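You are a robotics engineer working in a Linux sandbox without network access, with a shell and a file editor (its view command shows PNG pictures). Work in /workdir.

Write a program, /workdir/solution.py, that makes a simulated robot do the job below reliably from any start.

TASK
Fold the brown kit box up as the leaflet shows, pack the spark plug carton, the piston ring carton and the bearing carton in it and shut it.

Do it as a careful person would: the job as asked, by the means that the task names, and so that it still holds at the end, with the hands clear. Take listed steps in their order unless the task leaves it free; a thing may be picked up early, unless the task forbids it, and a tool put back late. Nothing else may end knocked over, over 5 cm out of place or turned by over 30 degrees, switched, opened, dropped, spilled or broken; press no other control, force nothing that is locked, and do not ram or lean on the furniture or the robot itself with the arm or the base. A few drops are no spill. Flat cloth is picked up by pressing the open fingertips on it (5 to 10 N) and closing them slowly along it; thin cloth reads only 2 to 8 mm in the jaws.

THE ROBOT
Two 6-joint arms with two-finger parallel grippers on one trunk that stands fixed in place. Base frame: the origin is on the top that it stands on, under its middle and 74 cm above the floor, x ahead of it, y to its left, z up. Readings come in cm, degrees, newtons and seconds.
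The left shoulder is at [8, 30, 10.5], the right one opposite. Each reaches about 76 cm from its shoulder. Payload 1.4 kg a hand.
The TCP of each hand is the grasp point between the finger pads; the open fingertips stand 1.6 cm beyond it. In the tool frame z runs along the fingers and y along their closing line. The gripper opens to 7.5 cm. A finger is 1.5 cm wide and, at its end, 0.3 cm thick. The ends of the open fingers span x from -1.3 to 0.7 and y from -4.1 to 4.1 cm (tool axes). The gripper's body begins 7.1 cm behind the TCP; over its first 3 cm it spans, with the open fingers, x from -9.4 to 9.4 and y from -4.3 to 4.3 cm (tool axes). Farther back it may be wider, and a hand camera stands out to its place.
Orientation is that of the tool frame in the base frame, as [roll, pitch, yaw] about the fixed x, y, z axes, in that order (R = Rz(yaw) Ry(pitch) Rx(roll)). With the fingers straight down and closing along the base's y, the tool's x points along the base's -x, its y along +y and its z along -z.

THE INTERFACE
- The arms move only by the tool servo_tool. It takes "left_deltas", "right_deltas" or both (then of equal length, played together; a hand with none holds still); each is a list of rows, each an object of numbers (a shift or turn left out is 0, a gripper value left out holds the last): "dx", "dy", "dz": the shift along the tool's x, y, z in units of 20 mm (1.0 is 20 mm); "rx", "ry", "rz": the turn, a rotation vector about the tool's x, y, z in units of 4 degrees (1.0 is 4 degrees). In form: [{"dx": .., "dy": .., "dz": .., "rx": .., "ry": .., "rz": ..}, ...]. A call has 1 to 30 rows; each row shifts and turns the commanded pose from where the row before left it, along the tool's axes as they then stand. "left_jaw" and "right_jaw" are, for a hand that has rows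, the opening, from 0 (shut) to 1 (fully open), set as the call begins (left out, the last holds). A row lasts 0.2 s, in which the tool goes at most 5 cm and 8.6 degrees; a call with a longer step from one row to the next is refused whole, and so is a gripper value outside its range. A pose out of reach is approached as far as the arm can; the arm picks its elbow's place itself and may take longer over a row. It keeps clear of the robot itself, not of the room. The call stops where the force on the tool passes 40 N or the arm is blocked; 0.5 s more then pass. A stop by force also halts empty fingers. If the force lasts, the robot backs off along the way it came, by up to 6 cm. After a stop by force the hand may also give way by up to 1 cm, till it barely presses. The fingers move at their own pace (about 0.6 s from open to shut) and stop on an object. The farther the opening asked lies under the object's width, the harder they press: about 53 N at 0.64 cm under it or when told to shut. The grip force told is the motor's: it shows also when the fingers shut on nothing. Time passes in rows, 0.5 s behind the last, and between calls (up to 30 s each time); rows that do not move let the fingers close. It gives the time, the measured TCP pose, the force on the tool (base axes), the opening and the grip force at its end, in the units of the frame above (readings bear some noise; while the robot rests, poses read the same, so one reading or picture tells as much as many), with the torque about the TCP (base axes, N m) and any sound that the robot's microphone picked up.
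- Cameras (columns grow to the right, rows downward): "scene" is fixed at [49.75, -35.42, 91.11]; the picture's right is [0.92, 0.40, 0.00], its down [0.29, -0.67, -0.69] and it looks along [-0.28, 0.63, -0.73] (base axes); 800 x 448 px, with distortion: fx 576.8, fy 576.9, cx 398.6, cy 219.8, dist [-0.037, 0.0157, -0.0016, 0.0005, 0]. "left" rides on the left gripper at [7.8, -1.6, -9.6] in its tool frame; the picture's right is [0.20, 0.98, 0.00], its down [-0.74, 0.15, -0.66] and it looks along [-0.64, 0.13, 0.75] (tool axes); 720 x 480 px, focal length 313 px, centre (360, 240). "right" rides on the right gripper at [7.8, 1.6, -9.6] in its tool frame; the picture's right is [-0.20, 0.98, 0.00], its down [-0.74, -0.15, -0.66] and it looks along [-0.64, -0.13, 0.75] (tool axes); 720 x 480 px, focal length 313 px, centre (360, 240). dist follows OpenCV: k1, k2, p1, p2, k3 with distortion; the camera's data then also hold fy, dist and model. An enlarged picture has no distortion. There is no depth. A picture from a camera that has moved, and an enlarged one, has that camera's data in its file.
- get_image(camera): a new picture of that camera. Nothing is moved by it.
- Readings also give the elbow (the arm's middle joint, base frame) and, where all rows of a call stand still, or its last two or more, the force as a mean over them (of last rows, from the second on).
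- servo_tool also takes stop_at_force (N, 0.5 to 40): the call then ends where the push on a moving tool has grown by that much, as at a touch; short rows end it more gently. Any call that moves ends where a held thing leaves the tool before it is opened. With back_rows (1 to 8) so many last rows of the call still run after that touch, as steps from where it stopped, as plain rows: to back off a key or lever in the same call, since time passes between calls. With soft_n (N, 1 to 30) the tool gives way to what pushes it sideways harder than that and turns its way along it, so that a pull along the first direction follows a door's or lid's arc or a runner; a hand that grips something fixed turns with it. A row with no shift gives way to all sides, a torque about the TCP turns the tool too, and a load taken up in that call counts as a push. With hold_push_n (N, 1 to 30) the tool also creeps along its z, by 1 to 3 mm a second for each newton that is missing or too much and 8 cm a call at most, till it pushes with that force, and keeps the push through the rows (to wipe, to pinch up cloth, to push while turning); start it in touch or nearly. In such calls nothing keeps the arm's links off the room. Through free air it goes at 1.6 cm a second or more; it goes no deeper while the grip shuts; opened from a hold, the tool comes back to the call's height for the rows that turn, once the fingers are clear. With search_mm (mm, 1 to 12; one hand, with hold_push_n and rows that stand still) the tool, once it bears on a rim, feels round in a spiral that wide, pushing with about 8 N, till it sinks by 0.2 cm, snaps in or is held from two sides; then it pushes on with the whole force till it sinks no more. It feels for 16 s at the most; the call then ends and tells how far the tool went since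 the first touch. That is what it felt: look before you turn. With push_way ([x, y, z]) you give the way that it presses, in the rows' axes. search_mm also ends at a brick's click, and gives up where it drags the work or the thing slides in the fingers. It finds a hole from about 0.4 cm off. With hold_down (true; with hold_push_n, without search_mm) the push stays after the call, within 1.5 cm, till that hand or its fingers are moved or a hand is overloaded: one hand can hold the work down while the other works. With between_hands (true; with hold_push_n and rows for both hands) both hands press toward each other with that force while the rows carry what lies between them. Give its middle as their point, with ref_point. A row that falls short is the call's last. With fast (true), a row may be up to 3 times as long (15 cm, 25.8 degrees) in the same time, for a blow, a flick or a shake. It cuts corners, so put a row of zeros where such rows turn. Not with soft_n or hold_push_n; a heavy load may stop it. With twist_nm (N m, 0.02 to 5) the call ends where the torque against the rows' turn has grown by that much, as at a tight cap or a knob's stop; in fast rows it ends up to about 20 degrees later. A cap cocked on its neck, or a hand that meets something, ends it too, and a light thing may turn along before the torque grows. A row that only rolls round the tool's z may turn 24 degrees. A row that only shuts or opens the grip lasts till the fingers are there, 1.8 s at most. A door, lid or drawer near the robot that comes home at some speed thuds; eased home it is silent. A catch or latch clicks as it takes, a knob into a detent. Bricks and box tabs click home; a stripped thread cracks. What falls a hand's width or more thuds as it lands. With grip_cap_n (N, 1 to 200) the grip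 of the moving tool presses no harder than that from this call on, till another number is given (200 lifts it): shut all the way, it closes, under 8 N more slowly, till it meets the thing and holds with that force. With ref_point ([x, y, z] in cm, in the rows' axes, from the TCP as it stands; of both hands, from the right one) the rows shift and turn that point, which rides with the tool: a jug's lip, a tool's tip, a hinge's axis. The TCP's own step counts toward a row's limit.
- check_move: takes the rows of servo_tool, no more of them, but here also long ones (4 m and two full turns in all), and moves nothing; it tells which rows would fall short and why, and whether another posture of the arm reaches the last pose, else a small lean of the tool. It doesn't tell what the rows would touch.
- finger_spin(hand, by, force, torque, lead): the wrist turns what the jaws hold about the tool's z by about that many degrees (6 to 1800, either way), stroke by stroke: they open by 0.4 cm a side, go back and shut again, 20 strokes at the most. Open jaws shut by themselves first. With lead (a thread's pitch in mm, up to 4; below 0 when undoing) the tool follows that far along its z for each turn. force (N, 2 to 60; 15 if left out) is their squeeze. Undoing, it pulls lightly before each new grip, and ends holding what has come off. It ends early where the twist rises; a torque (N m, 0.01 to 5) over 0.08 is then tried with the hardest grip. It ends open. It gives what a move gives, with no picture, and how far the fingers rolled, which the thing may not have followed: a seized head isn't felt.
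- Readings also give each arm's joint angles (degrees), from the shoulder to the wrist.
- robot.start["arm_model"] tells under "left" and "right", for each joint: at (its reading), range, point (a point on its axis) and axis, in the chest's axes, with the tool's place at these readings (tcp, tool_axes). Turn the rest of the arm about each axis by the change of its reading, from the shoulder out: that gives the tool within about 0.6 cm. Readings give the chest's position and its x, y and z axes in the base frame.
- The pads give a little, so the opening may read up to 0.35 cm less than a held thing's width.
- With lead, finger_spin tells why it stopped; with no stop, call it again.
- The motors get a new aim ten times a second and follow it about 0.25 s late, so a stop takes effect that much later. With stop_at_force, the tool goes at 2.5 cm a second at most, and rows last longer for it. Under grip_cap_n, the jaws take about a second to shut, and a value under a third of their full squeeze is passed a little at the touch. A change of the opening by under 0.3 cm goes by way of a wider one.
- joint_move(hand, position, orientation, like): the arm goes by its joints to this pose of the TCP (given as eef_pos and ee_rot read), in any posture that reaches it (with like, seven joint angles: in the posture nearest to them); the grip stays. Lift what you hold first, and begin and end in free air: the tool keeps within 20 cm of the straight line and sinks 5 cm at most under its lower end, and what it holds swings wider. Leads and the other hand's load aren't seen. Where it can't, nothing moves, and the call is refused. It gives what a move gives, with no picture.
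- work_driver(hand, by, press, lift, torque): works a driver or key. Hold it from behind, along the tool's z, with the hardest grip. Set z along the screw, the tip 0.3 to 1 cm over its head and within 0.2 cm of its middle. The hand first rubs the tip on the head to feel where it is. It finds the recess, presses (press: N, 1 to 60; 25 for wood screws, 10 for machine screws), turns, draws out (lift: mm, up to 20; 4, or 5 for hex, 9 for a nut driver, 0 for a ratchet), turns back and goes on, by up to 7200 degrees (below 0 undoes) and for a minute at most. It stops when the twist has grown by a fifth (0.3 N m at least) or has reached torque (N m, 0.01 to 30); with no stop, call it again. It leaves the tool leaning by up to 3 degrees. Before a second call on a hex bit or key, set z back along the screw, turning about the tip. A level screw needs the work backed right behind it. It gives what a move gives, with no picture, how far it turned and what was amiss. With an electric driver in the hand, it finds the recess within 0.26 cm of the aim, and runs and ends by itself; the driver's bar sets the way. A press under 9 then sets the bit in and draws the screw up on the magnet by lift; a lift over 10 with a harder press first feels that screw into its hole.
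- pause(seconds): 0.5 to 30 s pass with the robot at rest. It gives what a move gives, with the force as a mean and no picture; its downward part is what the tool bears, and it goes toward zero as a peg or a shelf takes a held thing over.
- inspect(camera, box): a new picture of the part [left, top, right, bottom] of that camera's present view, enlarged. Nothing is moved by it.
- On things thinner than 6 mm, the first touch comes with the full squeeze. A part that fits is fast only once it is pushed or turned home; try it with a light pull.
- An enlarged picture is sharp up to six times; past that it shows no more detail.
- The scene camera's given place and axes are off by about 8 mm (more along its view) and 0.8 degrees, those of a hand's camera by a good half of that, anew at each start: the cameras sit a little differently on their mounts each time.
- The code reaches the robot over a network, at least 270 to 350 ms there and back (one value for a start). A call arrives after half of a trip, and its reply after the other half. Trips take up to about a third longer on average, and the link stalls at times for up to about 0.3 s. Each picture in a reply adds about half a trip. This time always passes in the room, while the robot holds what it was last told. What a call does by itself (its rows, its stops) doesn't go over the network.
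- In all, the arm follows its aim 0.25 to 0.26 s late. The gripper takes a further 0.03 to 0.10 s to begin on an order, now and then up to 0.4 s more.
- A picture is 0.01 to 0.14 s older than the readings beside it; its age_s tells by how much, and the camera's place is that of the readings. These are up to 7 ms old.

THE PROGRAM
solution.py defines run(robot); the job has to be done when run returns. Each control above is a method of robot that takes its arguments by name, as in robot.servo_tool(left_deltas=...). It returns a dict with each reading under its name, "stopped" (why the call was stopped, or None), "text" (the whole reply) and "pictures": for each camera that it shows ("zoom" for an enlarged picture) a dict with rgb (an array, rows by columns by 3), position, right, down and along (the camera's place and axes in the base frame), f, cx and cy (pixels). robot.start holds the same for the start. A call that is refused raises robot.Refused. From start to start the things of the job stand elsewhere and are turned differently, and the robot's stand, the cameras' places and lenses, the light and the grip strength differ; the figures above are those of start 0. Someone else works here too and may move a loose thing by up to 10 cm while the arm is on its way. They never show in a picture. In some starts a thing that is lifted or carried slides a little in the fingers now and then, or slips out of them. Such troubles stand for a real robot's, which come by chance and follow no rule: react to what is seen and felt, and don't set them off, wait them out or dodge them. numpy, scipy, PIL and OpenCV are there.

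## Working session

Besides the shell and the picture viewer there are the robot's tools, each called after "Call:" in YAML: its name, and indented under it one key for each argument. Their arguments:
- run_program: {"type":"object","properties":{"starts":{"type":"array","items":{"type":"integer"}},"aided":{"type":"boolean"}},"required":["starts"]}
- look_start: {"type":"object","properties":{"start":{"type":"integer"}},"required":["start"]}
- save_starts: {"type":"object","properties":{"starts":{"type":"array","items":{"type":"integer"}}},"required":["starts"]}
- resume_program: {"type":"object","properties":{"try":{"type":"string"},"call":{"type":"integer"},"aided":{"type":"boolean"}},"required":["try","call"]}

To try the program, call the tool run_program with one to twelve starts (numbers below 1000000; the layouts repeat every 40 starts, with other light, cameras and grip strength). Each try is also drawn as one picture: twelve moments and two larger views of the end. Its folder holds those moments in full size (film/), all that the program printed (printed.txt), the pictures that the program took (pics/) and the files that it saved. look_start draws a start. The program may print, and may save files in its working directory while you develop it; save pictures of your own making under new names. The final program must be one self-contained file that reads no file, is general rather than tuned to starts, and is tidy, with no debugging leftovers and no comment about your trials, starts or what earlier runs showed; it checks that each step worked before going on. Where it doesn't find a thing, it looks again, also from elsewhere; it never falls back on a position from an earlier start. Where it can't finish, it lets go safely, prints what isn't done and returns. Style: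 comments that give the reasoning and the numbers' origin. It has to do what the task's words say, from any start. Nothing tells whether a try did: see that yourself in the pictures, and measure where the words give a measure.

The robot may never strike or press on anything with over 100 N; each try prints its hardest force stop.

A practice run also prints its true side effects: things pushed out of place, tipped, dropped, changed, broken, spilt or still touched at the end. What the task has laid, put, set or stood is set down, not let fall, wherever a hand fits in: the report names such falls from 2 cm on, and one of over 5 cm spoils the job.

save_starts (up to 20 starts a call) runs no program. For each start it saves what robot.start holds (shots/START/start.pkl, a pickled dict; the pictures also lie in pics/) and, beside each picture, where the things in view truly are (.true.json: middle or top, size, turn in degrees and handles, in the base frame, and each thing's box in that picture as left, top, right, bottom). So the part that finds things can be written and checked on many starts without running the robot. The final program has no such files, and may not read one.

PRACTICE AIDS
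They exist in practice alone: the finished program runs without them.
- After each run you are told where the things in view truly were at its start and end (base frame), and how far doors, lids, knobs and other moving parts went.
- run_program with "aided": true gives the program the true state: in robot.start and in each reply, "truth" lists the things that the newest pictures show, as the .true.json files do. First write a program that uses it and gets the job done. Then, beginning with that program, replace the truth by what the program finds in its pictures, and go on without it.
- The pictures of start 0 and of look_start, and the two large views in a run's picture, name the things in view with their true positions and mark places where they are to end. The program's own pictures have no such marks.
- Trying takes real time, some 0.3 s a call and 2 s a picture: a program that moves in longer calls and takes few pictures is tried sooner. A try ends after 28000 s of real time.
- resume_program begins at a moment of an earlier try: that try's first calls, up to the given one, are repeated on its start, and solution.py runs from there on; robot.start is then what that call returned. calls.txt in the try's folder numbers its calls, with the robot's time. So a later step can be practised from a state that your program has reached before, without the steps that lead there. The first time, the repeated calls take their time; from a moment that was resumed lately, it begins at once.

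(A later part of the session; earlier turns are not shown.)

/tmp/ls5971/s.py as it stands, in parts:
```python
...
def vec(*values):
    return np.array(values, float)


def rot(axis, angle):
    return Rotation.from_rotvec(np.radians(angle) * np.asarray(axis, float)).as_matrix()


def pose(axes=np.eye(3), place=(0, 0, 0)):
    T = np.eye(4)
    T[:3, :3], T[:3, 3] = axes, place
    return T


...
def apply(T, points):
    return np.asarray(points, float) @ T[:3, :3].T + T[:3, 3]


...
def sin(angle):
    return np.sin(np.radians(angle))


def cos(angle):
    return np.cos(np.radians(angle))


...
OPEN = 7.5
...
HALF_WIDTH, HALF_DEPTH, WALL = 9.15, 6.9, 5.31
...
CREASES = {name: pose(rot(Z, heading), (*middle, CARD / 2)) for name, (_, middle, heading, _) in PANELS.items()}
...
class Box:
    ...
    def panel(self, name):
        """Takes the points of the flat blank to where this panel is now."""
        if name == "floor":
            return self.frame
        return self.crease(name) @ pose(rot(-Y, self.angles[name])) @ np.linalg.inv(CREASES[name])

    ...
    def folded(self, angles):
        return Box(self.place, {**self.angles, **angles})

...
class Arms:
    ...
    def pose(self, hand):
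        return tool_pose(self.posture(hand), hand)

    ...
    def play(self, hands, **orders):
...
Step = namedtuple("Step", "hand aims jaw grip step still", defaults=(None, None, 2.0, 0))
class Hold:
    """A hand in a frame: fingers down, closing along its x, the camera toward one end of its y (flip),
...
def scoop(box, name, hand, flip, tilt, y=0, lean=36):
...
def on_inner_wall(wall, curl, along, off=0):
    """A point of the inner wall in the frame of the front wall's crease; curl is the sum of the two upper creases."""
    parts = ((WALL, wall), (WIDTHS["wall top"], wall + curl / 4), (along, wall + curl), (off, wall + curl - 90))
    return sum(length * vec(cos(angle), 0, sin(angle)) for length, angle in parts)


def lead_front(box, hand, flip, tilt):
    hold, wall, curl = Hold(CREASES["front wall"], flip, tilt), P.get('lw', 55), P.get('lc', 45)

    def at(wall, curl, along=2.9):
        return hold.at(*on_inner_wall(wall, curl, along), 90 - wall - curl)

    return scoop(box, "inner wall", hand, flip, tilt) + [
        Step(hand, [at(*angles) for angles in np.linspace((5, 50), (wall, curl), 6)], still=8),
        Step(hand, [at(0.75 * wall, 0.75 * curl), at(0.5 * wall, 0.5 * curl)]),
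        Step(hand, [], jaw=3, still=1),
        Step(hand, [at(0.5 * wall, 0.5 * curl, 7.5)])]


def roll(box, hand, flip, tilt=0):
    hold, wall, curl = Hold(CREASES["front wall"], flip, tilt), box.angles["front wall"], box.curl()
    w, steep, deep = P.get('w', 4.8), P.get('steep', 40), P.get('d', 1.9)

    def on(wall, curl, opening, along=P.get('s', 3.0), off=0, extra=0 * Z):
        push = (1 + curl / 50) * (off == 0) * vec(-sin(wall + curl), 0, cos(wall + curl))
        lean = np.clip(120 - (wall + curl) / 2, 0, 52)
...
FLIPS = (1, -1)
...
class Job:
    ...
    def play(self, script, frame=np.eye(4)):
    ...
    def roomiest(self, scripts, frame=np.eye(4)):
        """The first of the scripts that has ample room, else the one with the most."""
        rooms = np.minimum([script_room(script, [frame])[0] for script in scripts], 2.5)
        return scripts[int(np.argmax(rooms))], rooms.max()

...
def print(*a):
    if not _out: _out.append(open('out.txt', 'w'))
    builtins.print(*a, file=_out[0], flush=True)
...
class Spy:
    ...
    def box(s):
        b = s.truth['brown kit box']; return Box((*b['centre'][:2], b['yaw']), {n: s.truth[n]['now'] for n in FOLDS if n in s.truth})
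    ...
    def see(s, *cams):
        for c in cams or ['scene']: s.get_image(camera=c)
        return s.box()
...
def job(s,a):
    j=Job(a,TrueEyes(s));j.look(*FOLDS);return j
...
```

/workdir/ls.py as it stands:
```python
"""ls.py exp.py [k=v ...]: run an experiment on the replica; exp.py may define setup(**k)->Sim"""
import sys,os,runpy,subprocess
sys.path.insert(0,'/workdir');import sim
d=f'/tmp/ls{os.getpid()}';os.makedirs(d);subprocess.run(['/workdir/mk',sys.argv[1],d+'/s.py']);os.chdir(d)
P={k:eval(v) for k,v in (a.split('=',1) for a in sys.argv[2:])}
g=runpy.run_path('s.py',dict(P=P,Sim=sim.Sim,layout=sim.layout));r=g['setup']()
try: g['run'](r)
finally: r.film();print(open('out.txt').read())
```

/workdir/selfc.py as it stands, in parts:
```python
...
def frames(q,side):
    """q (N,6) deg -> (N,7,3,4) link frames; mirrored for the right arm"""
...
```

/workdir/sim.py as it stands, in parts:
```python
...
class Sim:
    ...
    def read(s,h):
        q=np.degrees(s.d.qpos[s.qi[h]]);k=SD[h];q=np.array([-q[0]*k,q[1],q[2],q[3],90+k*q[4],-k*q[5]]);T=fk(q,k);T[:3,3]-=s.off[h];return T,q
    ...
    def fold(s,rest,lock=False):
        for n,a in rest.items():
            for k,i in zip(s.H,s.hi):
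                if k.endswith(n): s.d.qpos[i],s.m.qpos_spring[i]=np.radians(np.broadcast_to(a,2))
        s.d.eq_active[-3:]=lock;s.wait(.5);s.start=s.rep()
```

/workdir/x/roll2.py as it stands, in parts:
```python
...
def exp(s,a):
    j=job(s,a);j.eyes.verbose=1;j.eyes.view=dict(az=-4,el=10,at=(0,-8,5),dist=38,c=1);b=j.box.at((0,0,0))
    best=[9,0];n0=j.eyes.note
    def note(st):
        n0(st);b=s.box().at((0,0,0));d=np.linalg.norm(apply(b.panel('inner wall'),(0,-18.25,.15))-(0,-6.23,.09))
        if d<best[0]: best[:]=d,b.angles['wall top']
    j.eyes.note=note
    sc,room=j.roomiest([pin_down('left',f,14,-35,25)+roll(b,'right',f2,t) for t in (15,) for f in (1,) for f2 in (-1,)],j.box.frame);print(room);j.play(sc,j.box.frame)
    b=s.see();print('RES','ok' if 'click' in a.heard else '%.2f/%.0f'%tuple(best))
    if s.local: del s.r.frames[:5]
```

View /workdir/v/a.png

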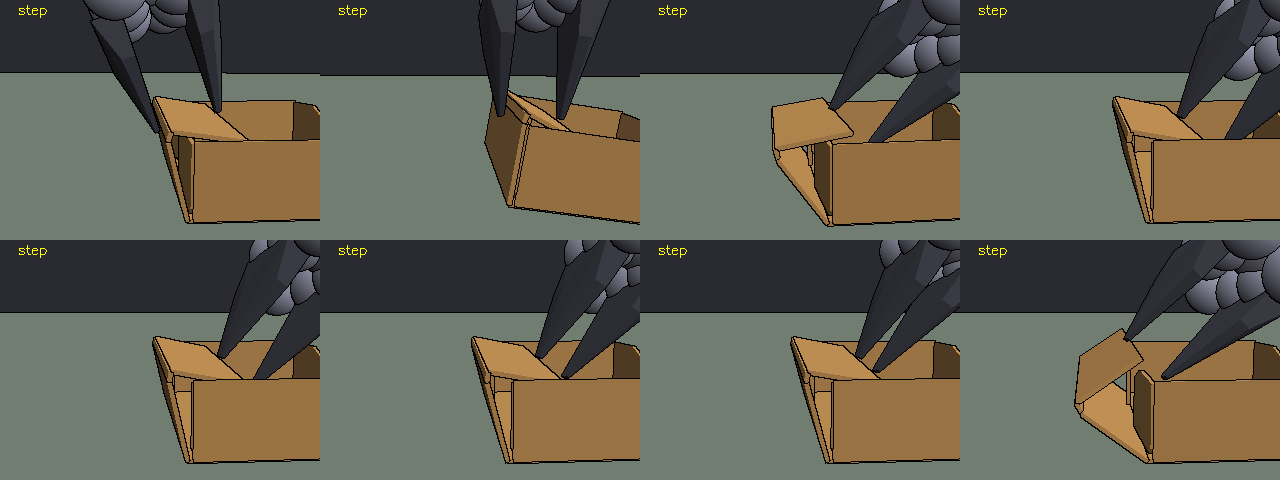

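```bash
cd /workdir
cat > x/roll3.py <<'E'
def setup():
    r=Sim((26,-10,P.get('yaw',5)),(30,60,0),err=P.get('err',0),seed=P.get('seed',0),mu=P.get('mu',.8),kc=P.get('kc',.02));r.fold({'side':(88,84),'ear':(84,80),'front wall':(6,2),'wall top':(5,2),'inner wall':(20,16)});return r
def pin_down(hand, flip, y, lean, tilt=0, press=20):
    hold = Hold(pose(rot(Z,90)), flip, tilt)
    return [Step(hand, [hold.at(y, 0, 8,lean)], jaw=0),
            Step(hand, [hold.at(y, 0, 0.4,lean), hold.at(y, 0, 0.1,lean, push=-press * Z)], step=1.5)]
def crease_top(box,hand,flip,tilt):
    hold=Hold(CREASES['front wall'],flip,tilt);r=WALL-P.get('p',-.1);a=P.get('a',32);low=P.get('low',12);top=P.get('top',138);y=P.get('y',0)
    def at(wall,t,push=(0,0,0),finger=0,r=r): return hold.at(r*cos(wall),y,r*sin(wall),90-t,finger,push)
    return [Step(hand,[hold.at(12.5,y,3,55,1.5)],jaw=3),
        Step(hand,[hold.at(12.5,y,.6,55,1.5),hold.at(9,y,.6,55,1.5),at(18,35,finger=1.3,r=8),at(a,35,finger=1.3)],step=1.5,still=1),
        Step(hand,[at(a,35)],jaw=0,grip=200,step=.7,still=3),
        Step(hand,[at(w,t,push=-(t-35)/12*Z) for w,t in np.linspace((a,35),(low,top),8)[1:]],still=20),
        Step(hand,[at(25,110),at(45,120)]),
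        Step(hand,[at(25,100)]),
        Step(hand,[],jaw=3,still=1),
        Step(hand,[hold.at(4,y,9.5,-5)])]
def roll(box, hand, flip, tilt=0):
    hold, wall = Hold(CREASES["front wall"], flip, tilt), box.angles["front wall"]
    r=P.get('r',3.6);L=P.get('L',56);h=P.get('h',8)
    def at(wall,lean=L,opening=OPEN,force=0,r=r,down=0):
        return hold.at(r*cos(wall)+.2*sin(wall),0,r*sin(wall)-.2*cos(wall),lean,opening/2,force*vec(-sin(wall),0,cos(wall))-down*Z)
    return [Step(hand,[hold.at(13,0,4,L,OPEN/2)],jaw=OPEN),
        Step(hand,[hold.at(10,0,.7,L,OPEN/2),hold.at(4.5,0,.7,L,OPEN/2)]),
        Step(hand,[at(w,force=w/90*h) for w in (30,45,60,75,90)],step=1.5),
        Step(hand,[at(90,45,4.5,h)],jaw=4.5,grip=40,step=1),
        Step(hand,[at(90,22,3.2,h,down=2)],jaw=3.2,step=1),
        Step(hand,[at(90,5,2.2,h,r-.5,down=3)],jaw=2.2,step=1),
        Step(hand,[at(90,0,1,h/2,r-.9,down=P.get('dn',5))],jaw=0,step=1,still=3),
        Step(hand, [hold.at(-0.3, 0, 2.6)], jaw=3, still=2),
        Step(hand, [hold.at(-0.3, 0, 8.5)])]
def exp(s,a):
    j=job(s,a);j.eyes.verbose=1;j.eyes.view=dict(az=-4,el=10,at=(0,-9,5),dist=38,c=1);b=j.box.at((0,0,0))
    best=[9,0];n0=j.eyes.note;log=[]
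    def note(st):
        n0(st);b=s.box().at((0,0,0));d=np.linalg.norm(apply(b.panel('inner wall'),(0,-18.25,.15))-(0,-6.23,.09));log.append('%.0f,%.0f,%.0f'%tuple(b.angles[n] for n in('front wall','wall top','inner wall')))
        if d<best[0]: best[:]=d,b.angles['wall top']
    j.eyes.note=note;t=P.get('t',10)
    sc,room=j.roomiest([pin_down('left',f,5,35,pt,20)+crease_top(b,'right',-1,t)+roll(b,'right',-1,t) for f in FLIPS for pt in(0,15,-15)],j.box.frame);print(room);j.play(sc,j.box.frame)
    b=s.see();print('RES',log[9],'ok' if 'click' in a.heard else '%.2f/%.0f'%tuple(best))
    if s.local: del s.r.frames[:3]
E
python3 ls.py x/roll3.py | ./fl
```

```text
1 look | [26.0,-10.0,0.1] 5  fw=5 rs=88 lfe=84 rfe=84 iw=20 wt=5 ls=88 
2.5
2  r[0.6,5.2,8.4] F[1.1,-0.5,3.6] o-0.02 | [26.0,-10.0,0.1] 5  lfe=84 ls=88 rfe=84 rs=88 iw=20 wt=5 fw=5 {}
3  r[1.0,4.6,3.0] F[-2.8,7.8,36.0] o-0.03 | [26.2,-10.7,0.1] 5  lfe=84 ls=91 rfe=84 rs=88 iw=19 wt=5 {base/left back ear: 23.0, fw/lfe: 9.4, left back ear/left finger-1: 28.9}
4  r[0.1,-17.8,4.6] F[1.6,-1.7,1.4] o3.0 | [26.2,-10.7,0.1] 5  lfe=84 ls=91 rfe=84 rs=88 iw=19 wt=5 {base/lfe: 0.3, base/left back ear: 22.3, fw/lfe: 9.1, left back ear/left finger-1: 28.2}
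5  r[0.3,-11.1,3.6] F[1.6,-12.3,2.3] o3.02 | [26.2,-10.8,0.1] 5  lfe=84 ls=91 rfe=84 rs=88 iw=92 wt=26 {base/left back ear: 20.5, fw/lfe: 16.8, left back ear/left finger-1: 31.4, iw/B: 6.3}
6  r[0.3,-11.7,4.5] F[-4.8,-6.9,13.3] o1.33 | [26.2,-9.8,0.1] 4  lfe=83 ls=91 rfe=83 rs=87 iw=87 wt=18 {base/left back ear: 13.7, fw/lfe: 12.9, left back ear/left finger-1: 21.5, iw/A: 47.9, iw/B: 34.1}
8  r[0.2,-8.0,0.8] F[-10.3,12.0,20.4] o0.4 | [25.7,-9.3,0.1] 4  lfe=82 ls=91 rfe=94 rs=91 iw=153 wt=24 {base/left back ear: 7.8, base/rfe: 5.6, fw/lfe: 7.8, left back ear/left finger-1: 23.0, B/rfe: 10.9, back wall/right back ear: 5.7, iw/A: 36.9, iw/B: 49.8}
9  r[0.2,-9.5,4.1] F[-4.2,1.2,4.0] o0.06 | [25.8,-9.5,0.1] 4  lfe=82 ls=91 rfe=84 rs=88 iw=120 wt=13 {base/left back ear: 12.3, fw/lfe: 11.3, left back ear/left finger1: 29.7, iw/A: 33.9, iw/B: 35.7}
10  r[0.2,-15.8,4.3] F[1.8,-1.6,12.6] o-0.02 | [25.7,-9.5,0.1] 4  lfe=82 ls=91 rfe=84 rs=88 iw=53 {base/left back ear: 11.7, fw/lfe: 11.2, left back ear/left finger1: 24.1, iw/A: 7.3, iw/B: 5.5}
11  r[1.1,-12.5,3.0] F[0.4,-1.1,4.0] o3.0 | [25.7,-9.5,0.1] 4  lfe=82 ls=91 rfe=84 rs=88 iw=60 wt=2 {base/left back ear: 12.1, fw/lfe: 11.6, left back ear/left finger1: 24.6}
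12  r[1.4,-11.3,9.9] F[-1.0,1.7,-3.0] o3.0 | [25.7,-9.5,0.1] 4  lfe=82 ls=91 rfe=84 rs=88 iw=62 wt=3 {base/left back ear: 12.1, fw/lfe: 11.7, left back ear/left finger1: 24.6}
13  r[1.2,-18.5,6.9] F[-2.2,5.5,-2.5] o7.5 | [25.7,-9.5,0.1] 4  lfe=82 ls=91 rfe=84 rs=88 iw=62 wt=3 {base/left back ear: 12.1, fw/lfe: 11.7, left back ear/left finger1: 24.6}
14  r[0.6,-10.7,4.1] F[0.9,-15.6,6.8] o7.5 | [25.7,-9.5,0.1] 4  lfe=82 ls=91 rfe=84 rs=88 iw=90 wt=9 {base/left back ear: 13.7, fw/lfe: 12.8, left back ear/left finger1: 28.6, iw/B: 9.0}
15  r[0.7,-7.5,8.6] F[2.6,-17.4,8.1] o7.5 | [25.3,-7.3,0.1] 9  lfe=95 ls=87 rfe=96 rs=87 iw=98 wt=22 fw=46 {iw/lfe: 0.7, left back ear/left finger1: 2.0, iw/rfe: 0.8, iw/B: 7.6}
16  r[0.4,-6.4,7.6] F[-0.4,-4.0,-0.7] o4.49 | [25.3,-7.3,0.1] 9  lfe=84 ls=87 rfe=83 rs=87 iw=103 wt=20 fw=34 {left back ear/left finger1: 1.9, iw/rfe: 1.6, iw/B: 4.1}
17  r[0.3,-5.6,6.7] F[-4.3,-5.9,6.0] o3.19 | [25.3,-7.3,0.1] 9  lfe=92 ls=87 rfe=92 rs=86 iw=102 wt=20 fw=41 {iw/lfe: 0.3, left back ear/left finger1: 1.8, iw/rfe: 6.9, iw/B: 10.2}
18  r[0.3,-5.1,6.1] F[-8.2,-7.8,15.1] o2.2 | [25.3,-7.3,0.1] 9  lfe=101 ls=88 rfe=102 rs=87 iw=101 wt=20 fw=48 {iw/lfe: 3.8, left back ear/left finger1: 1.7, iw/rfe: 11.0, iw/B: 18.4}
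19  r[0.2,-6.2,5.8] F[-8.4,-6.1,21.7] o-0.02 | [25.3,-7.3,0.1] 8  lfe=100 ls=88 rfe=102 rs=87 iw=101 wt=21 fw=47 {iw/lfe: 5.1, left back ear/left finger1: 1.7, iw/rfe: 17.1, iw/A: 13.8, iw/B: 10.3}
20  r[0.2,-7.7,5.6] F[-4.0,-0.7,19.3] o3.0 | [25.3,-7.3,0.1] 8  lfe=99 ls=88 rfe=102 rs=87 iw=101 wt=21 fw=47 {iw/lfe: 5.4, left back ear/left finger1: 1.5, iw/rfe: 16.0, iw/A: 22.9}
21  r[0.9,-9.3,8.9] F[-0.6,0.6,-3.0] o3.0 | [25.3,-7.3,0.1] 8  lfe=84 ls=88 rfe=84 rs=87 iw=71 wt=11 fw=22 {left back ear/left finger1: 1.8}
RES -0,3,62 1.39/24
clock 45.00000000000903
```

View /workdir/v/a.png

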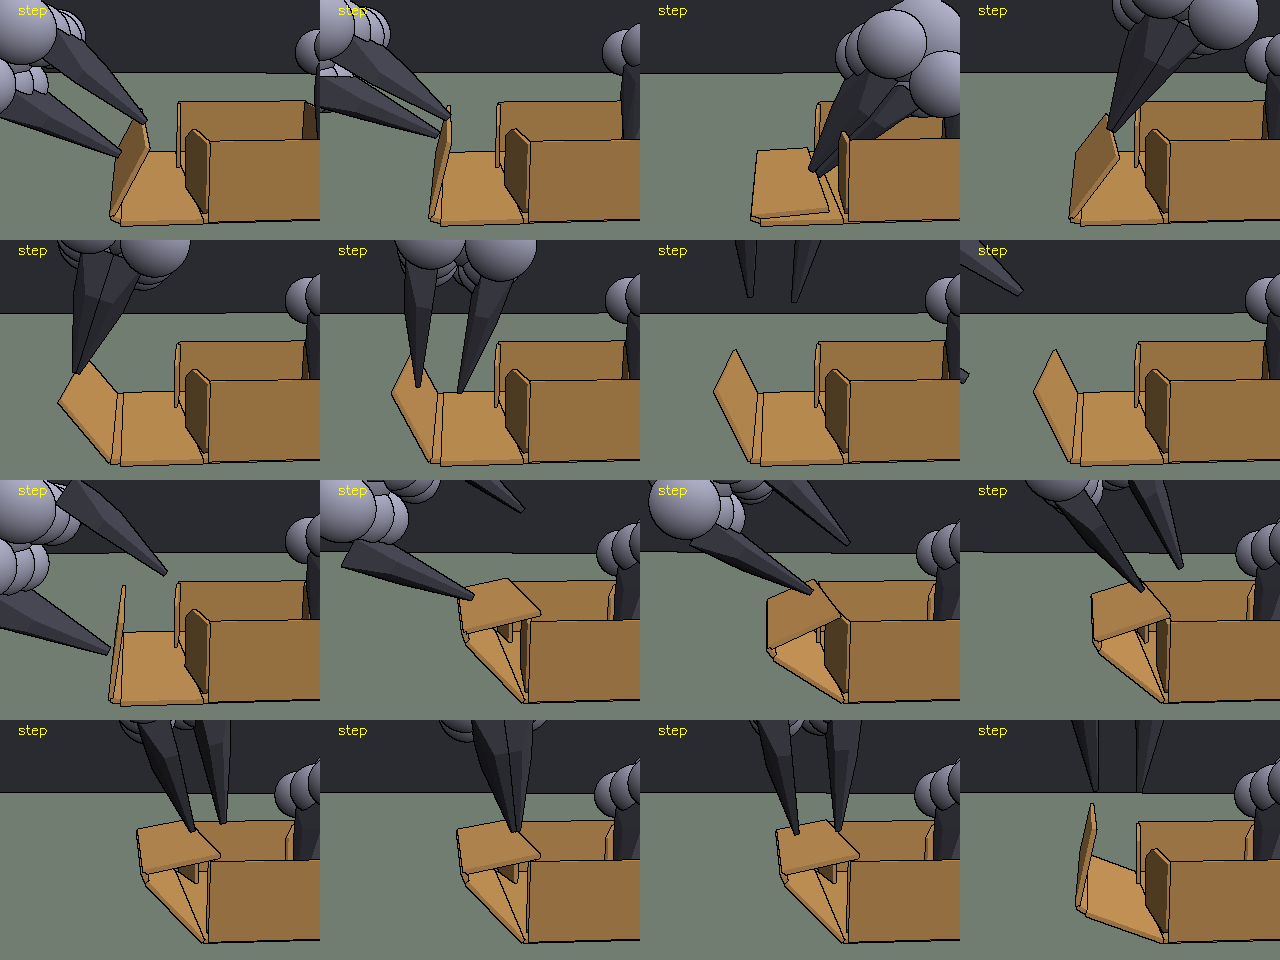

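```bash
cd /workdir && python3 - <<'E'
s=open('x/roll3.py').read()
a=s.index('def crease_top');b=s.index('def roll')
s=s[:a]+'''def lead_front(box, hand, flip, tilt):
    hold, wall, curl = Hold(CREASES["front wall"], flip, tilt), P.get('lw', 85), P.get('lc', 25)
    def at(wall, curl, along=2.9,force=0):
        return hold.at(*on_inner_wall(wall, curl, along), 90 - wall - curl,push=force*vec(-1,0,-.3))
    return scoop(box, "inner wall", hand, flip, tilt) + [
        Step(hand, [at(*angles,force=6) for angles in np.linspace((5, 50), (wall, curl), 7)], still=12),
        Step(hand, [at(0.75 * wall, curl,force=3), at(0.5 * wall, curl)]),
        Step(hand, [], jaw=3.5, still=1)]
def crease_top(box,hand,flip,tilt):
    hold=Hold(CREASES['front wall'],flip,tilt);r=WALL-P.get('p',-.1);a=box.angles['front wall'];low=P.get('low',15);top=P.get('top',138);y=P.get('y',0)
    def at(wall,t,push=(0,0,0),finger=0,r=r): return hold.at(r*cos(wall),y,r*sin(wall),90-t,finger,push)
    return [Step(hand,[at(a,a+10)],step=1,still=1),
        Step(hand,[],jaw=0,grip=200,step=.7,still=3),
        Step(hand,[at(w,t,push=-(t-35)/12*Z) for w,t in np.linspace((a,a+10),(low,top),8)[1:]],still=18),
        Step(hand,[at(25,115),at(50,130)]),
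        Step(hand,[at(35,115)]),
        Step(hand,[],jaw=3,still=1),
        Step(hand,[hold.at(1.8,y,9.5,-20)])]
'''+s[b:]
s=s.replace("Step(hand,[hold.at(13,0,4,L,OPEN/2)],jaw=OPEN),","Step(hand,[hold.at(9,0,9,20,OPEN/2),hold.at(11,0,5,L,OPEN/2)],jaw=OPEN),").replace("hold.at(10,0,.7,L,OPEN/2),hold.at(4.5,0,.7,L,OPEN/2)","hold.at(7,0,2.6,L,OPEN/2),hold.at(3.6,0,.9,L,OPEN/2)")
s=s.replace("pin_down('left',f,5,35,pt,20)+crease_top(b,'right',-1,t)","pin_down('left',f,10,30,pt,20)+lead_front(b,'right',-1,t)+crease_top(b.folded({'front wall':42}),'right',-1,t)").replace('log[9]','log[14]').replace('frames[:3]','frames[:5]')
open('x/roll3.py','w').write(s)
E
sed -i 's/s\/'"'"'base.left finger-\*1/s\/'"'"'[a-z ]*.left finger-*1/' fl; cat fl; python3 ls.py x/roll3.py | ./fl
```

```text
#!/bin/bash
sed "s/'[a-z ]*.left finger-*1': [0-9.]*,* *//g; s/right finger-1/B/g; s/right finger1/A/g; s/[lr]be=[0-9]* //g; s/inner wall/iw/g; s/front wall/fw/g; s/wall top/wt/g; s/left front ear/lfe/g; s/right front ear/rfe/g; s/'//g; s/  step . c\[[^]]*\]//" | cut -c1-260
1 look | [26.0,-10.0,0.1] 5  rfe=84 wt=5 ls=88 fw=5 iw=20 lfe=84 rs=88 
2.5
2  r[-0.2,10.0,8.1] F[1.8,-1.4,3.2] o-0.02 | [26.0,-10.0,0.1] 5  lfe=84 ls=88 rfe=84 rs=88 iw=20 wt=5 fw=5 {}
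3  r[-0.5,10.3,0.4] F[1.0,0.2,27.1] o-0.02 | [26.0,-10.0,0.1] 5  lfe=84 ls=88 rfe=84 rs=88 iw=19 wt=5 fw=5 {}
4  r[0.1,-17.1,5.2] F[1.0,0.0,2.4] o3.0 | [26.0,-10.1,0.1] 5  lfe=84 ls=88 rfe=84 rs=88 iw=19 wt=5 fw=5 {}
5  r[0.6,-14.1,1.9] F[3.7,-6.4,1.3] o3.0 | [26.0,-10.1,0.1] 5  lfe=84 ls=88 rfe=84 rs=88 iw=25 wt=5 fw=5 {iw/B: 0.7, }
6  r[0.9,-13.5,1.5] F[0.4,-0.6,0.8] o-0.01 | [26.4,-11.1,0.1] 3  lfe=81 ls=87 rfe=81 rs=87 iw=39 wt=10 fw=3 {iw/A: 104.9, iw/B: 103.1}
7  r[0.4,-6.3,8.8] F[-1.4,-6.0,1.0] o0.05 | [26.1,-9.6,1.2] 5 9 lfe=89 ls=83 rfe=89 rs=83 iw=11 wt=6 fw=84 bw=9 {iw/A: 5.2, iw/B: 3.9, }
8  r[0.3,-11.2,7.0] F[-1.1,4.9,-0.9] o-0.02 | [25.9,-10.4,1.3] 4 10 lfe=83 ls=83 rfe=84 rs=82 iw=18 wt=2 fw=35 bw=10 {iw/A: 2.6, iw/B: 7.8, }
9  r[0.5,-11.3,6.7] F[-0.5,1.9,-1.3] o3.5 | [25.9,-10.8,0.2] 4  lfe=83 ls=83 rfe=84 rs=82 iw=18 wt=2 fw=40 {}
10  r[0.8,-10.1,3.8] F[0.7,1.5,3.0] o3.5 | [25.9,-10.8,0.1] 4  lfe=83 ls=83 rfe=84 rs=82 iw=18 wt=2 fw=40 {}
11  r[0.9,-10.2,3.9] F[0.4,0.1,2.8] o0.29 | [25.9,-10.8,0.1] 4  lfe=83 ls=83 rfe=84 rs=82 wt=3 fw=48 {fw/A: 19.9, fw/B: 11.3, A/wt: 7.9, B/wt: 17.6, iw/A: 14.2, iw/B: 13.2, }
13  r[1.5,-11.3,3.2] F[-2.1,-0.4,16.2] o0.39 | [26.2,-10.9,0.1] 4  lfe=84 ls=82 rfe=84 rs=80 iw=32 wt=79 fw=29 {A/rfe: 20.2, A/wt: 46.6, B/wt: 43.9, iw/B: 1.2, }
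14  r[1.4,-9.9,4.8] F[-0.8,-7.1,0.8] o0.29 | [26.2,-10.8,0.1] 4  lfe=84 ls=82 rfe=81 rs=80 iw=15 wt=64 fw=53 {A/wt: 41.0, B/wt: 22.9, iw/B: 20.2, }
15  r[1.4,-10.7,4.2] F[3.5,4.2,5.4] o0.29 | [26.2,-10.9,0.1] 4  lfe=84 ls=82 rfe=81 rs=80 iw=11 wt=63 fw=42 {A/wt: 40.2, B/wt: 23.6, iw/A: 0.5, iw/B: 19.7, }
16  r[0.9,-10.4,3.7] F[1.2,1.3,3.0] o3.0 | [26.1,-10.9,0.1] 4  lfe=84 ls=82 rfe=81 rs=80 iw=20 wt=48 fw=41 {}
17  r[1.0,-7.7,9.8] F[0.4,-2.2,-3.1] o3.0 | [26.1,-10.9,0.1] 4  lfe=84 ls=82 rfe=81 rs=80 iw=20 wt=48 fw=41 {}
18  r[0.8,-15.1,8.0] F[-2.2,5.7,-2.4] o7.5 | [26.1,-10.9,0.1] 4  lfe=84 ls=82 rfe=81 rs=80 iw=20 wt=48 fw=41 {}
19  r[0.4,-7.5,4.3] F[3.6,-8.1,0.9] o7.5 | [26.1,-10.9,0.1] 4  lfe=84 ls=82 rfe=81 rs=80 iw=20 wt=48 fw=41 {}
20  r[0.8,-5.0,7.0] F[3.3,-19.8,4.9] o7.5 | [26.1,-10.7,0.6] 4 4 lfe=89 ls=82 rfe=90 rs=80 iw=19 wt=45 fw=85 bw=4 {fw/lfe: 0.4, iw/rfe: 0.4, fw/B: 11.7, }
21  r[0.8,-5.1,6.2] F[-1.1,-14.4,1.4] o4.53 | [26.2,-10.4,0.9] 4 7 lfe=97 ls=82 rfe=97 rs=81 iw=34 wt=44 fw=91 bw=7 {fw/lfe: 2.1, lfe/wt: 2.9, iw/lfe: 1.9, rfe/wt: 5.6, iw/rfe: 12.4, fw/B: 9.5, iw/A: 3.1, }
22  r[0.9,-5.3,5.4] F[-4.1,-15.3,6.1] o3.25 | [26.3,-10.4,0.4] 4 2 lfe=94 ls=82 rfe=94 rs=82 iw=69 wt=36 fw=91 bw=2 {fw/lfe: 3.8, lfe/wt: 9.6, iw/lfe: 6.9, fw/rfe: 3.3, rfe/wt: 43.1, iw/rfe: 38.3, fw/B: 5.8, iw/A: 10.0, }
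23  r[0.8,-5.7,4.9] F[-3.9,-15.3,11.4] o2.55 | [26.3,-9.8,0.1] 5  lfe=92 ls=82 rfe=92 rs=82 iw=93 wt=28 fw=91 {lfe/wt: 36.5, iw/lfe: 44.0, rfe/wt: 111.6, iw/rfe: 110.9, fw/B: 30.5, iw/A: 31.0, }
24  r[0.6,-5.9,4.8] F[-1.1,-7.7,17.9] o2.42 | [26.5,-9.3,0.1] 5  lfe=89 ls=82 rfe=89 rs=82 iw=100 wt=25 fw=89 {fw/lfe: 2.1, lfe/wt: 99.5, iw/lfe: 109.7, fw/rfe: 2.1, rfe/wt: 100.1, iw/rfe: 155.4, fw/B: 41.1, iw/A: 48.6, }
25  r[0.7,-5.9,5.1] F[-0.0,-1.3,15.3] o3.0 | [26.5,-9.4,0.1] 5  lfe=89 ls=82 rfe=89 rs=82 iw=84 wt=33 fw=88 {fw/lfe: 1.0, lfe/wt: 29.8, iw/lfe: 31.2, fw/rfe: 1.9, rfe/wt: 45.8, iw/rfe: 41.5, iw/A: 14.5, }
26  r[0.4,-7.0,8.9] F[-0.3,-0.2,-3.0] o3.0 | [26.5,-9.4,0.1] 5  lfe=84 ls=82 rfe=84 rs=82 iw=51 wt=44 fw=47 {}
RES 41,48,20 4.98/25
clock 50.600000000015875
```

View /workdir/v/a.png

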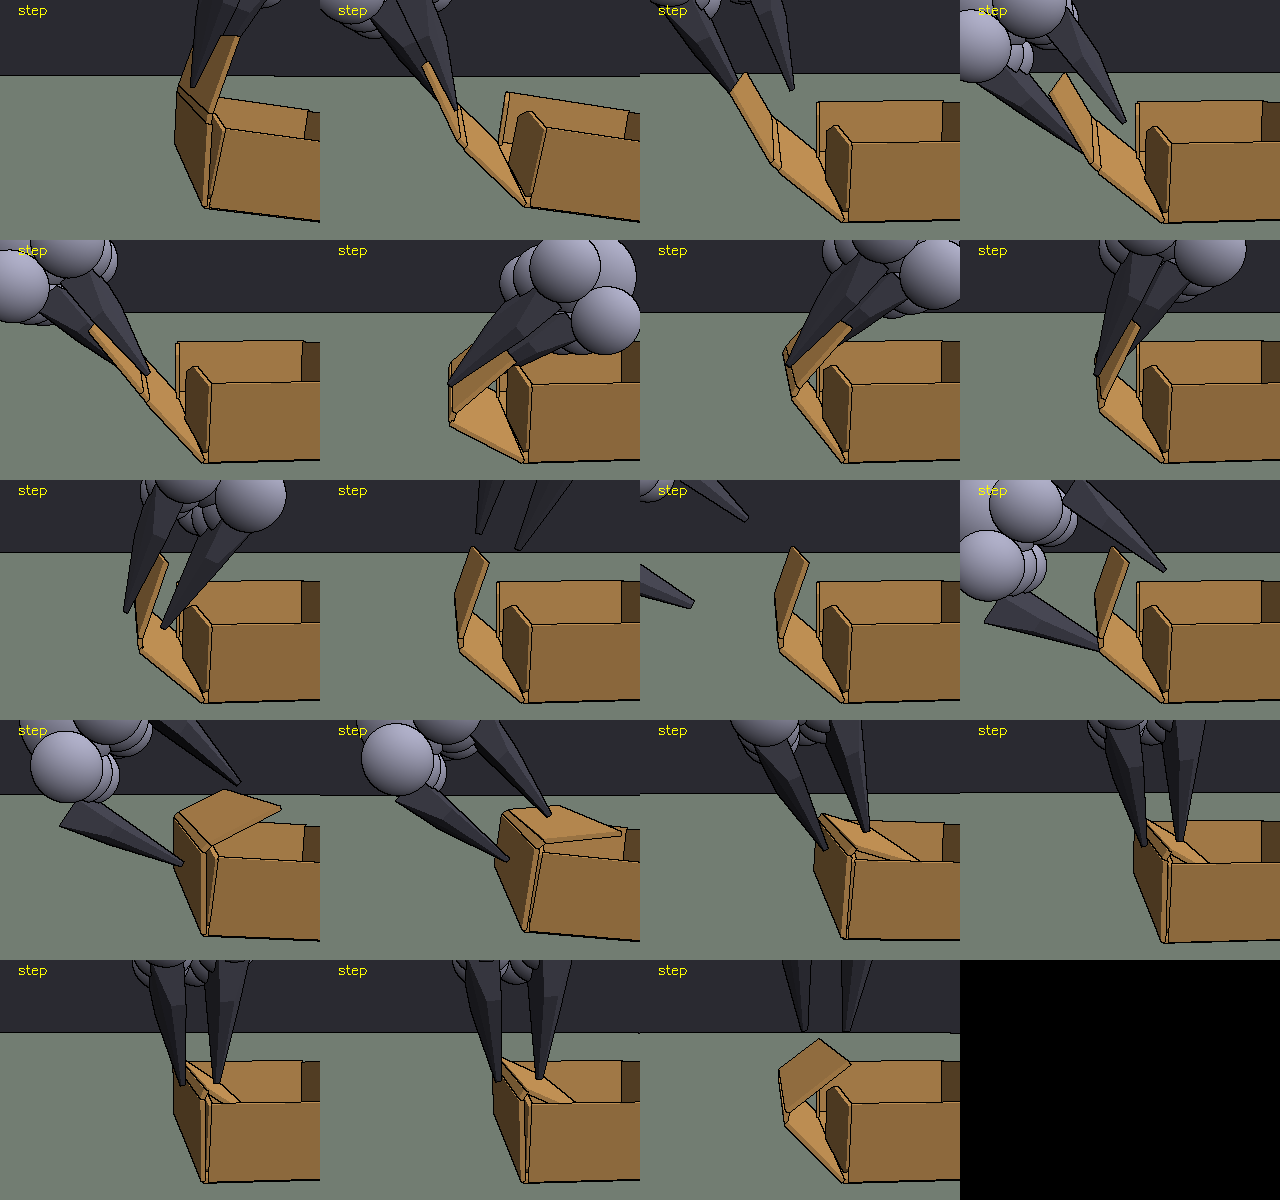

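```bash
cd /workdir && sed -i "s/'side':(88,84),'ear':(84,80)/'side':(P.get('sd',90),P.get('sd',90)-4),'ear':(P.get('ear',89),P.get('ear',89)-4)/; s/P.get('t',10)/P.get('t',20)/; s/P.get('low',15)/P.get('low',8)/; s/P.get('top',138)/P.get('top',142)/" x/roll3.py && python3 ls.py x/roll3.py | ./fl | tail -24
```

```text
8  r[0.2,-11.4,7.0] F[-0.5,5.5,-1.0] o0.09 | [26.0,-10.2,1.3] 4 10 lfe=88 ls=88 rfe=88 rs=88 iw=20 wt=3 fw=33 bw=10 {iw/A: 117.2, iw/B: 116.1, }
9  r[0.3,-11.6,6.8] F[-0.1,2.1,-1.3] o3.5 | [26.0,-10.6,0.2] 4  lfe=88 ls=88 rfe=88 rs=88 iw=19 wt=3 fw=38 {}
10  r[0.7,-10.4,3.9] F[-0.1,2.0,3.3] o3.5 | [26.0,-10.6,0.1] 4  lfe=88 ls=88 rfe=88 rs=88 iw=19 wt=3 fw=38 {}
11  r[0.7,-10.4,3.9] F[-0.5,0.2,3.2] o0.29 | [26.0,-10.6,0.1] 4  lfe=88 ls=88 rfe=88 rs=88 wt=4 fw=47 {fw/A: 21.3, fw/B: 10.8, A/wt: 6.8, B/wt: 18.1, iw/A: 14.0, iw/B: 13.1, }
  ! 12 ["ARM TOUCH {(left side, right6): 17.7}"]
  ! 13 ["ARM TOUCH {(left side, right6): 11.4}"]
13  r[1.2,-11.5,2.8] F[2.3,-4.1,19.3] o0.46 | [26.3,-10.7,0.1] 4  lfe=89 ls=91 rfe=88 rs=88 iw=37 wt=84 fw=24 {base/lfe: 1.8, base/left back ear: 1.9, left side/right6: 11.2, back wall/left back ear: 0.9, fw/A: 19.7, A/wt: 36.5, B/wt: 0.6, iw/A: 1.2, iw/B: 43.
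  ! 14 ["ARM TOUCH {(left side, right6): 14.6}"]
14  r[1.1,-10.1,4.8] F[0.1,-8.3,-0.4] o0.31 | [26.3,-10.6,0.2] 4  lfe=89 ls=90 rfe=88 rs=89 iw=18 wt=64 fw=50 {A/wt: 41.2, B/wt: 21.8, iw/B: 21.2, }
15  r[1.1,-10.9,4.1] F[2.6,5.0,4.4] o0.29 | [26.2,-10.6,0.1] 4  lfe=88 ls=90 rfe=88 rs=88 iw=15 wt=62 fw=39 {A/wt: 41.5, B/wt: 22.4, iw/B: 21.1, }
16  r[0.8,-10.7,3.8] F[1.6,2.5,2.6] o3.0 | [26.2,-10.6,0.1] 4  lfe=88 ls=90 rfe=88 rs=88 iw=23 wt=50 fw=34 {iw/B: 0.6, }
17  r[0.8,-7.9,9.9] F[1.3,-2.1,-3.1] o3.0 | [26.2,-10.6,0.1] 4  lfe=88 ls=90 rfe=88 rs=88 iw=20 wt=48 fw=31 {}
18  r[0.7,-15.4,8.0] F[-0.8,7.2,-2.4] o7.5 | [26.2,-10.6,0.1] 4  lfe=88 ls=90 rfe=88 rs=88 iw=20 wt=48 fw=31 {}
19  r[0.2,-7.9,4.3] F[2.4,-10.2,1.1] o7.5 | [26.2,-10.6,0.1] 4  lfe=88 ls=90 rfe=88 rs=88 iw=20 wt=48 fw=31 {}
20  r[-0.2,-4.1,7.8] F[5.0,-10.4,1.2] o7.5 | [26.2,-10.2,2.6] 4 21 lfe=88 ls=90 rfe=88 rs=88 iw=21 wt=48 fw=28 bw=21 {base/B: 2.1, iw/A: 0.4, }
21  r[-0.2,-4.3,6.4] F[-0.5,-4.6,-3.7] o5.44 | [26.2,-10.2,2.5] 4 20 lfe=88 ls=90 rfe=88 rs=88 iw=70 wt=25 fw=20 bw=20 {fw/B: 33.8, B/wt: 12.2, iw/A: 44.2, }
22  r[-0.2,-4.1,5.0] F[-0.8,-8.8,0.0] o5.29 | [26.2,-10.3,2.3] 4 18 lfe=88 ls=90 rfe=88 rs=89 iw=84 wt=13 fw=44 bw=18 {fw/B: 25.3, B/wt: 16.6, iw/A: 38.0, }
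23  r[-0.0,-4.4,3.4] F[0.0,-11.0,0.6] o5.23 | [26.2,-10.4,2.0] 4 15 lfe=88 ls=90 rfe=88 rs=89 iw=89 wt=9 fw=63 bw=15 {fw/B: 24.8, B/wt: 18.3, iw/A: 36.9, }
24  r[0.0,-5.5,2.8] F[1.4,-9.1,3.5] o5.16 | [26.3,-10.4,1.9] 4 15 lfe=88 ls=90 rfe=88 rs=89 iw=96 wt=14 fw=59 bw=15 {base/A: 10.2, fw/B: 23.1, B/wt: 18.2, iw/A: 38.8, }
25  r[0.2,-5.5,2.9] F[3.8,-1.3,-0.8] o5.16 | [26.2,-10.4,1.9] 4 15 lfe=89 ls=90 rfe=88 rs=89 iw=96 wt=14 fw=59 bw=15 {base/A: 7.0, fw/B: 12.8, B/wt: 28.4, iw/A: 36.7, }
26  r[0.2,-5.3,8.1] F[1.4,5.2,-10.3] o5.15 | [26.2,-9.4,5.0] 4 39 lfe=89 ls=90 rfe=88 rs=89 iw=96 wt=28 fw=19 lid=6 bw=33 {fw/B: 6.8, B/wt: 30.0, iw/A: 42.9, }
RES 31,48,20 5.88/28
clock 50.600000000015875
```

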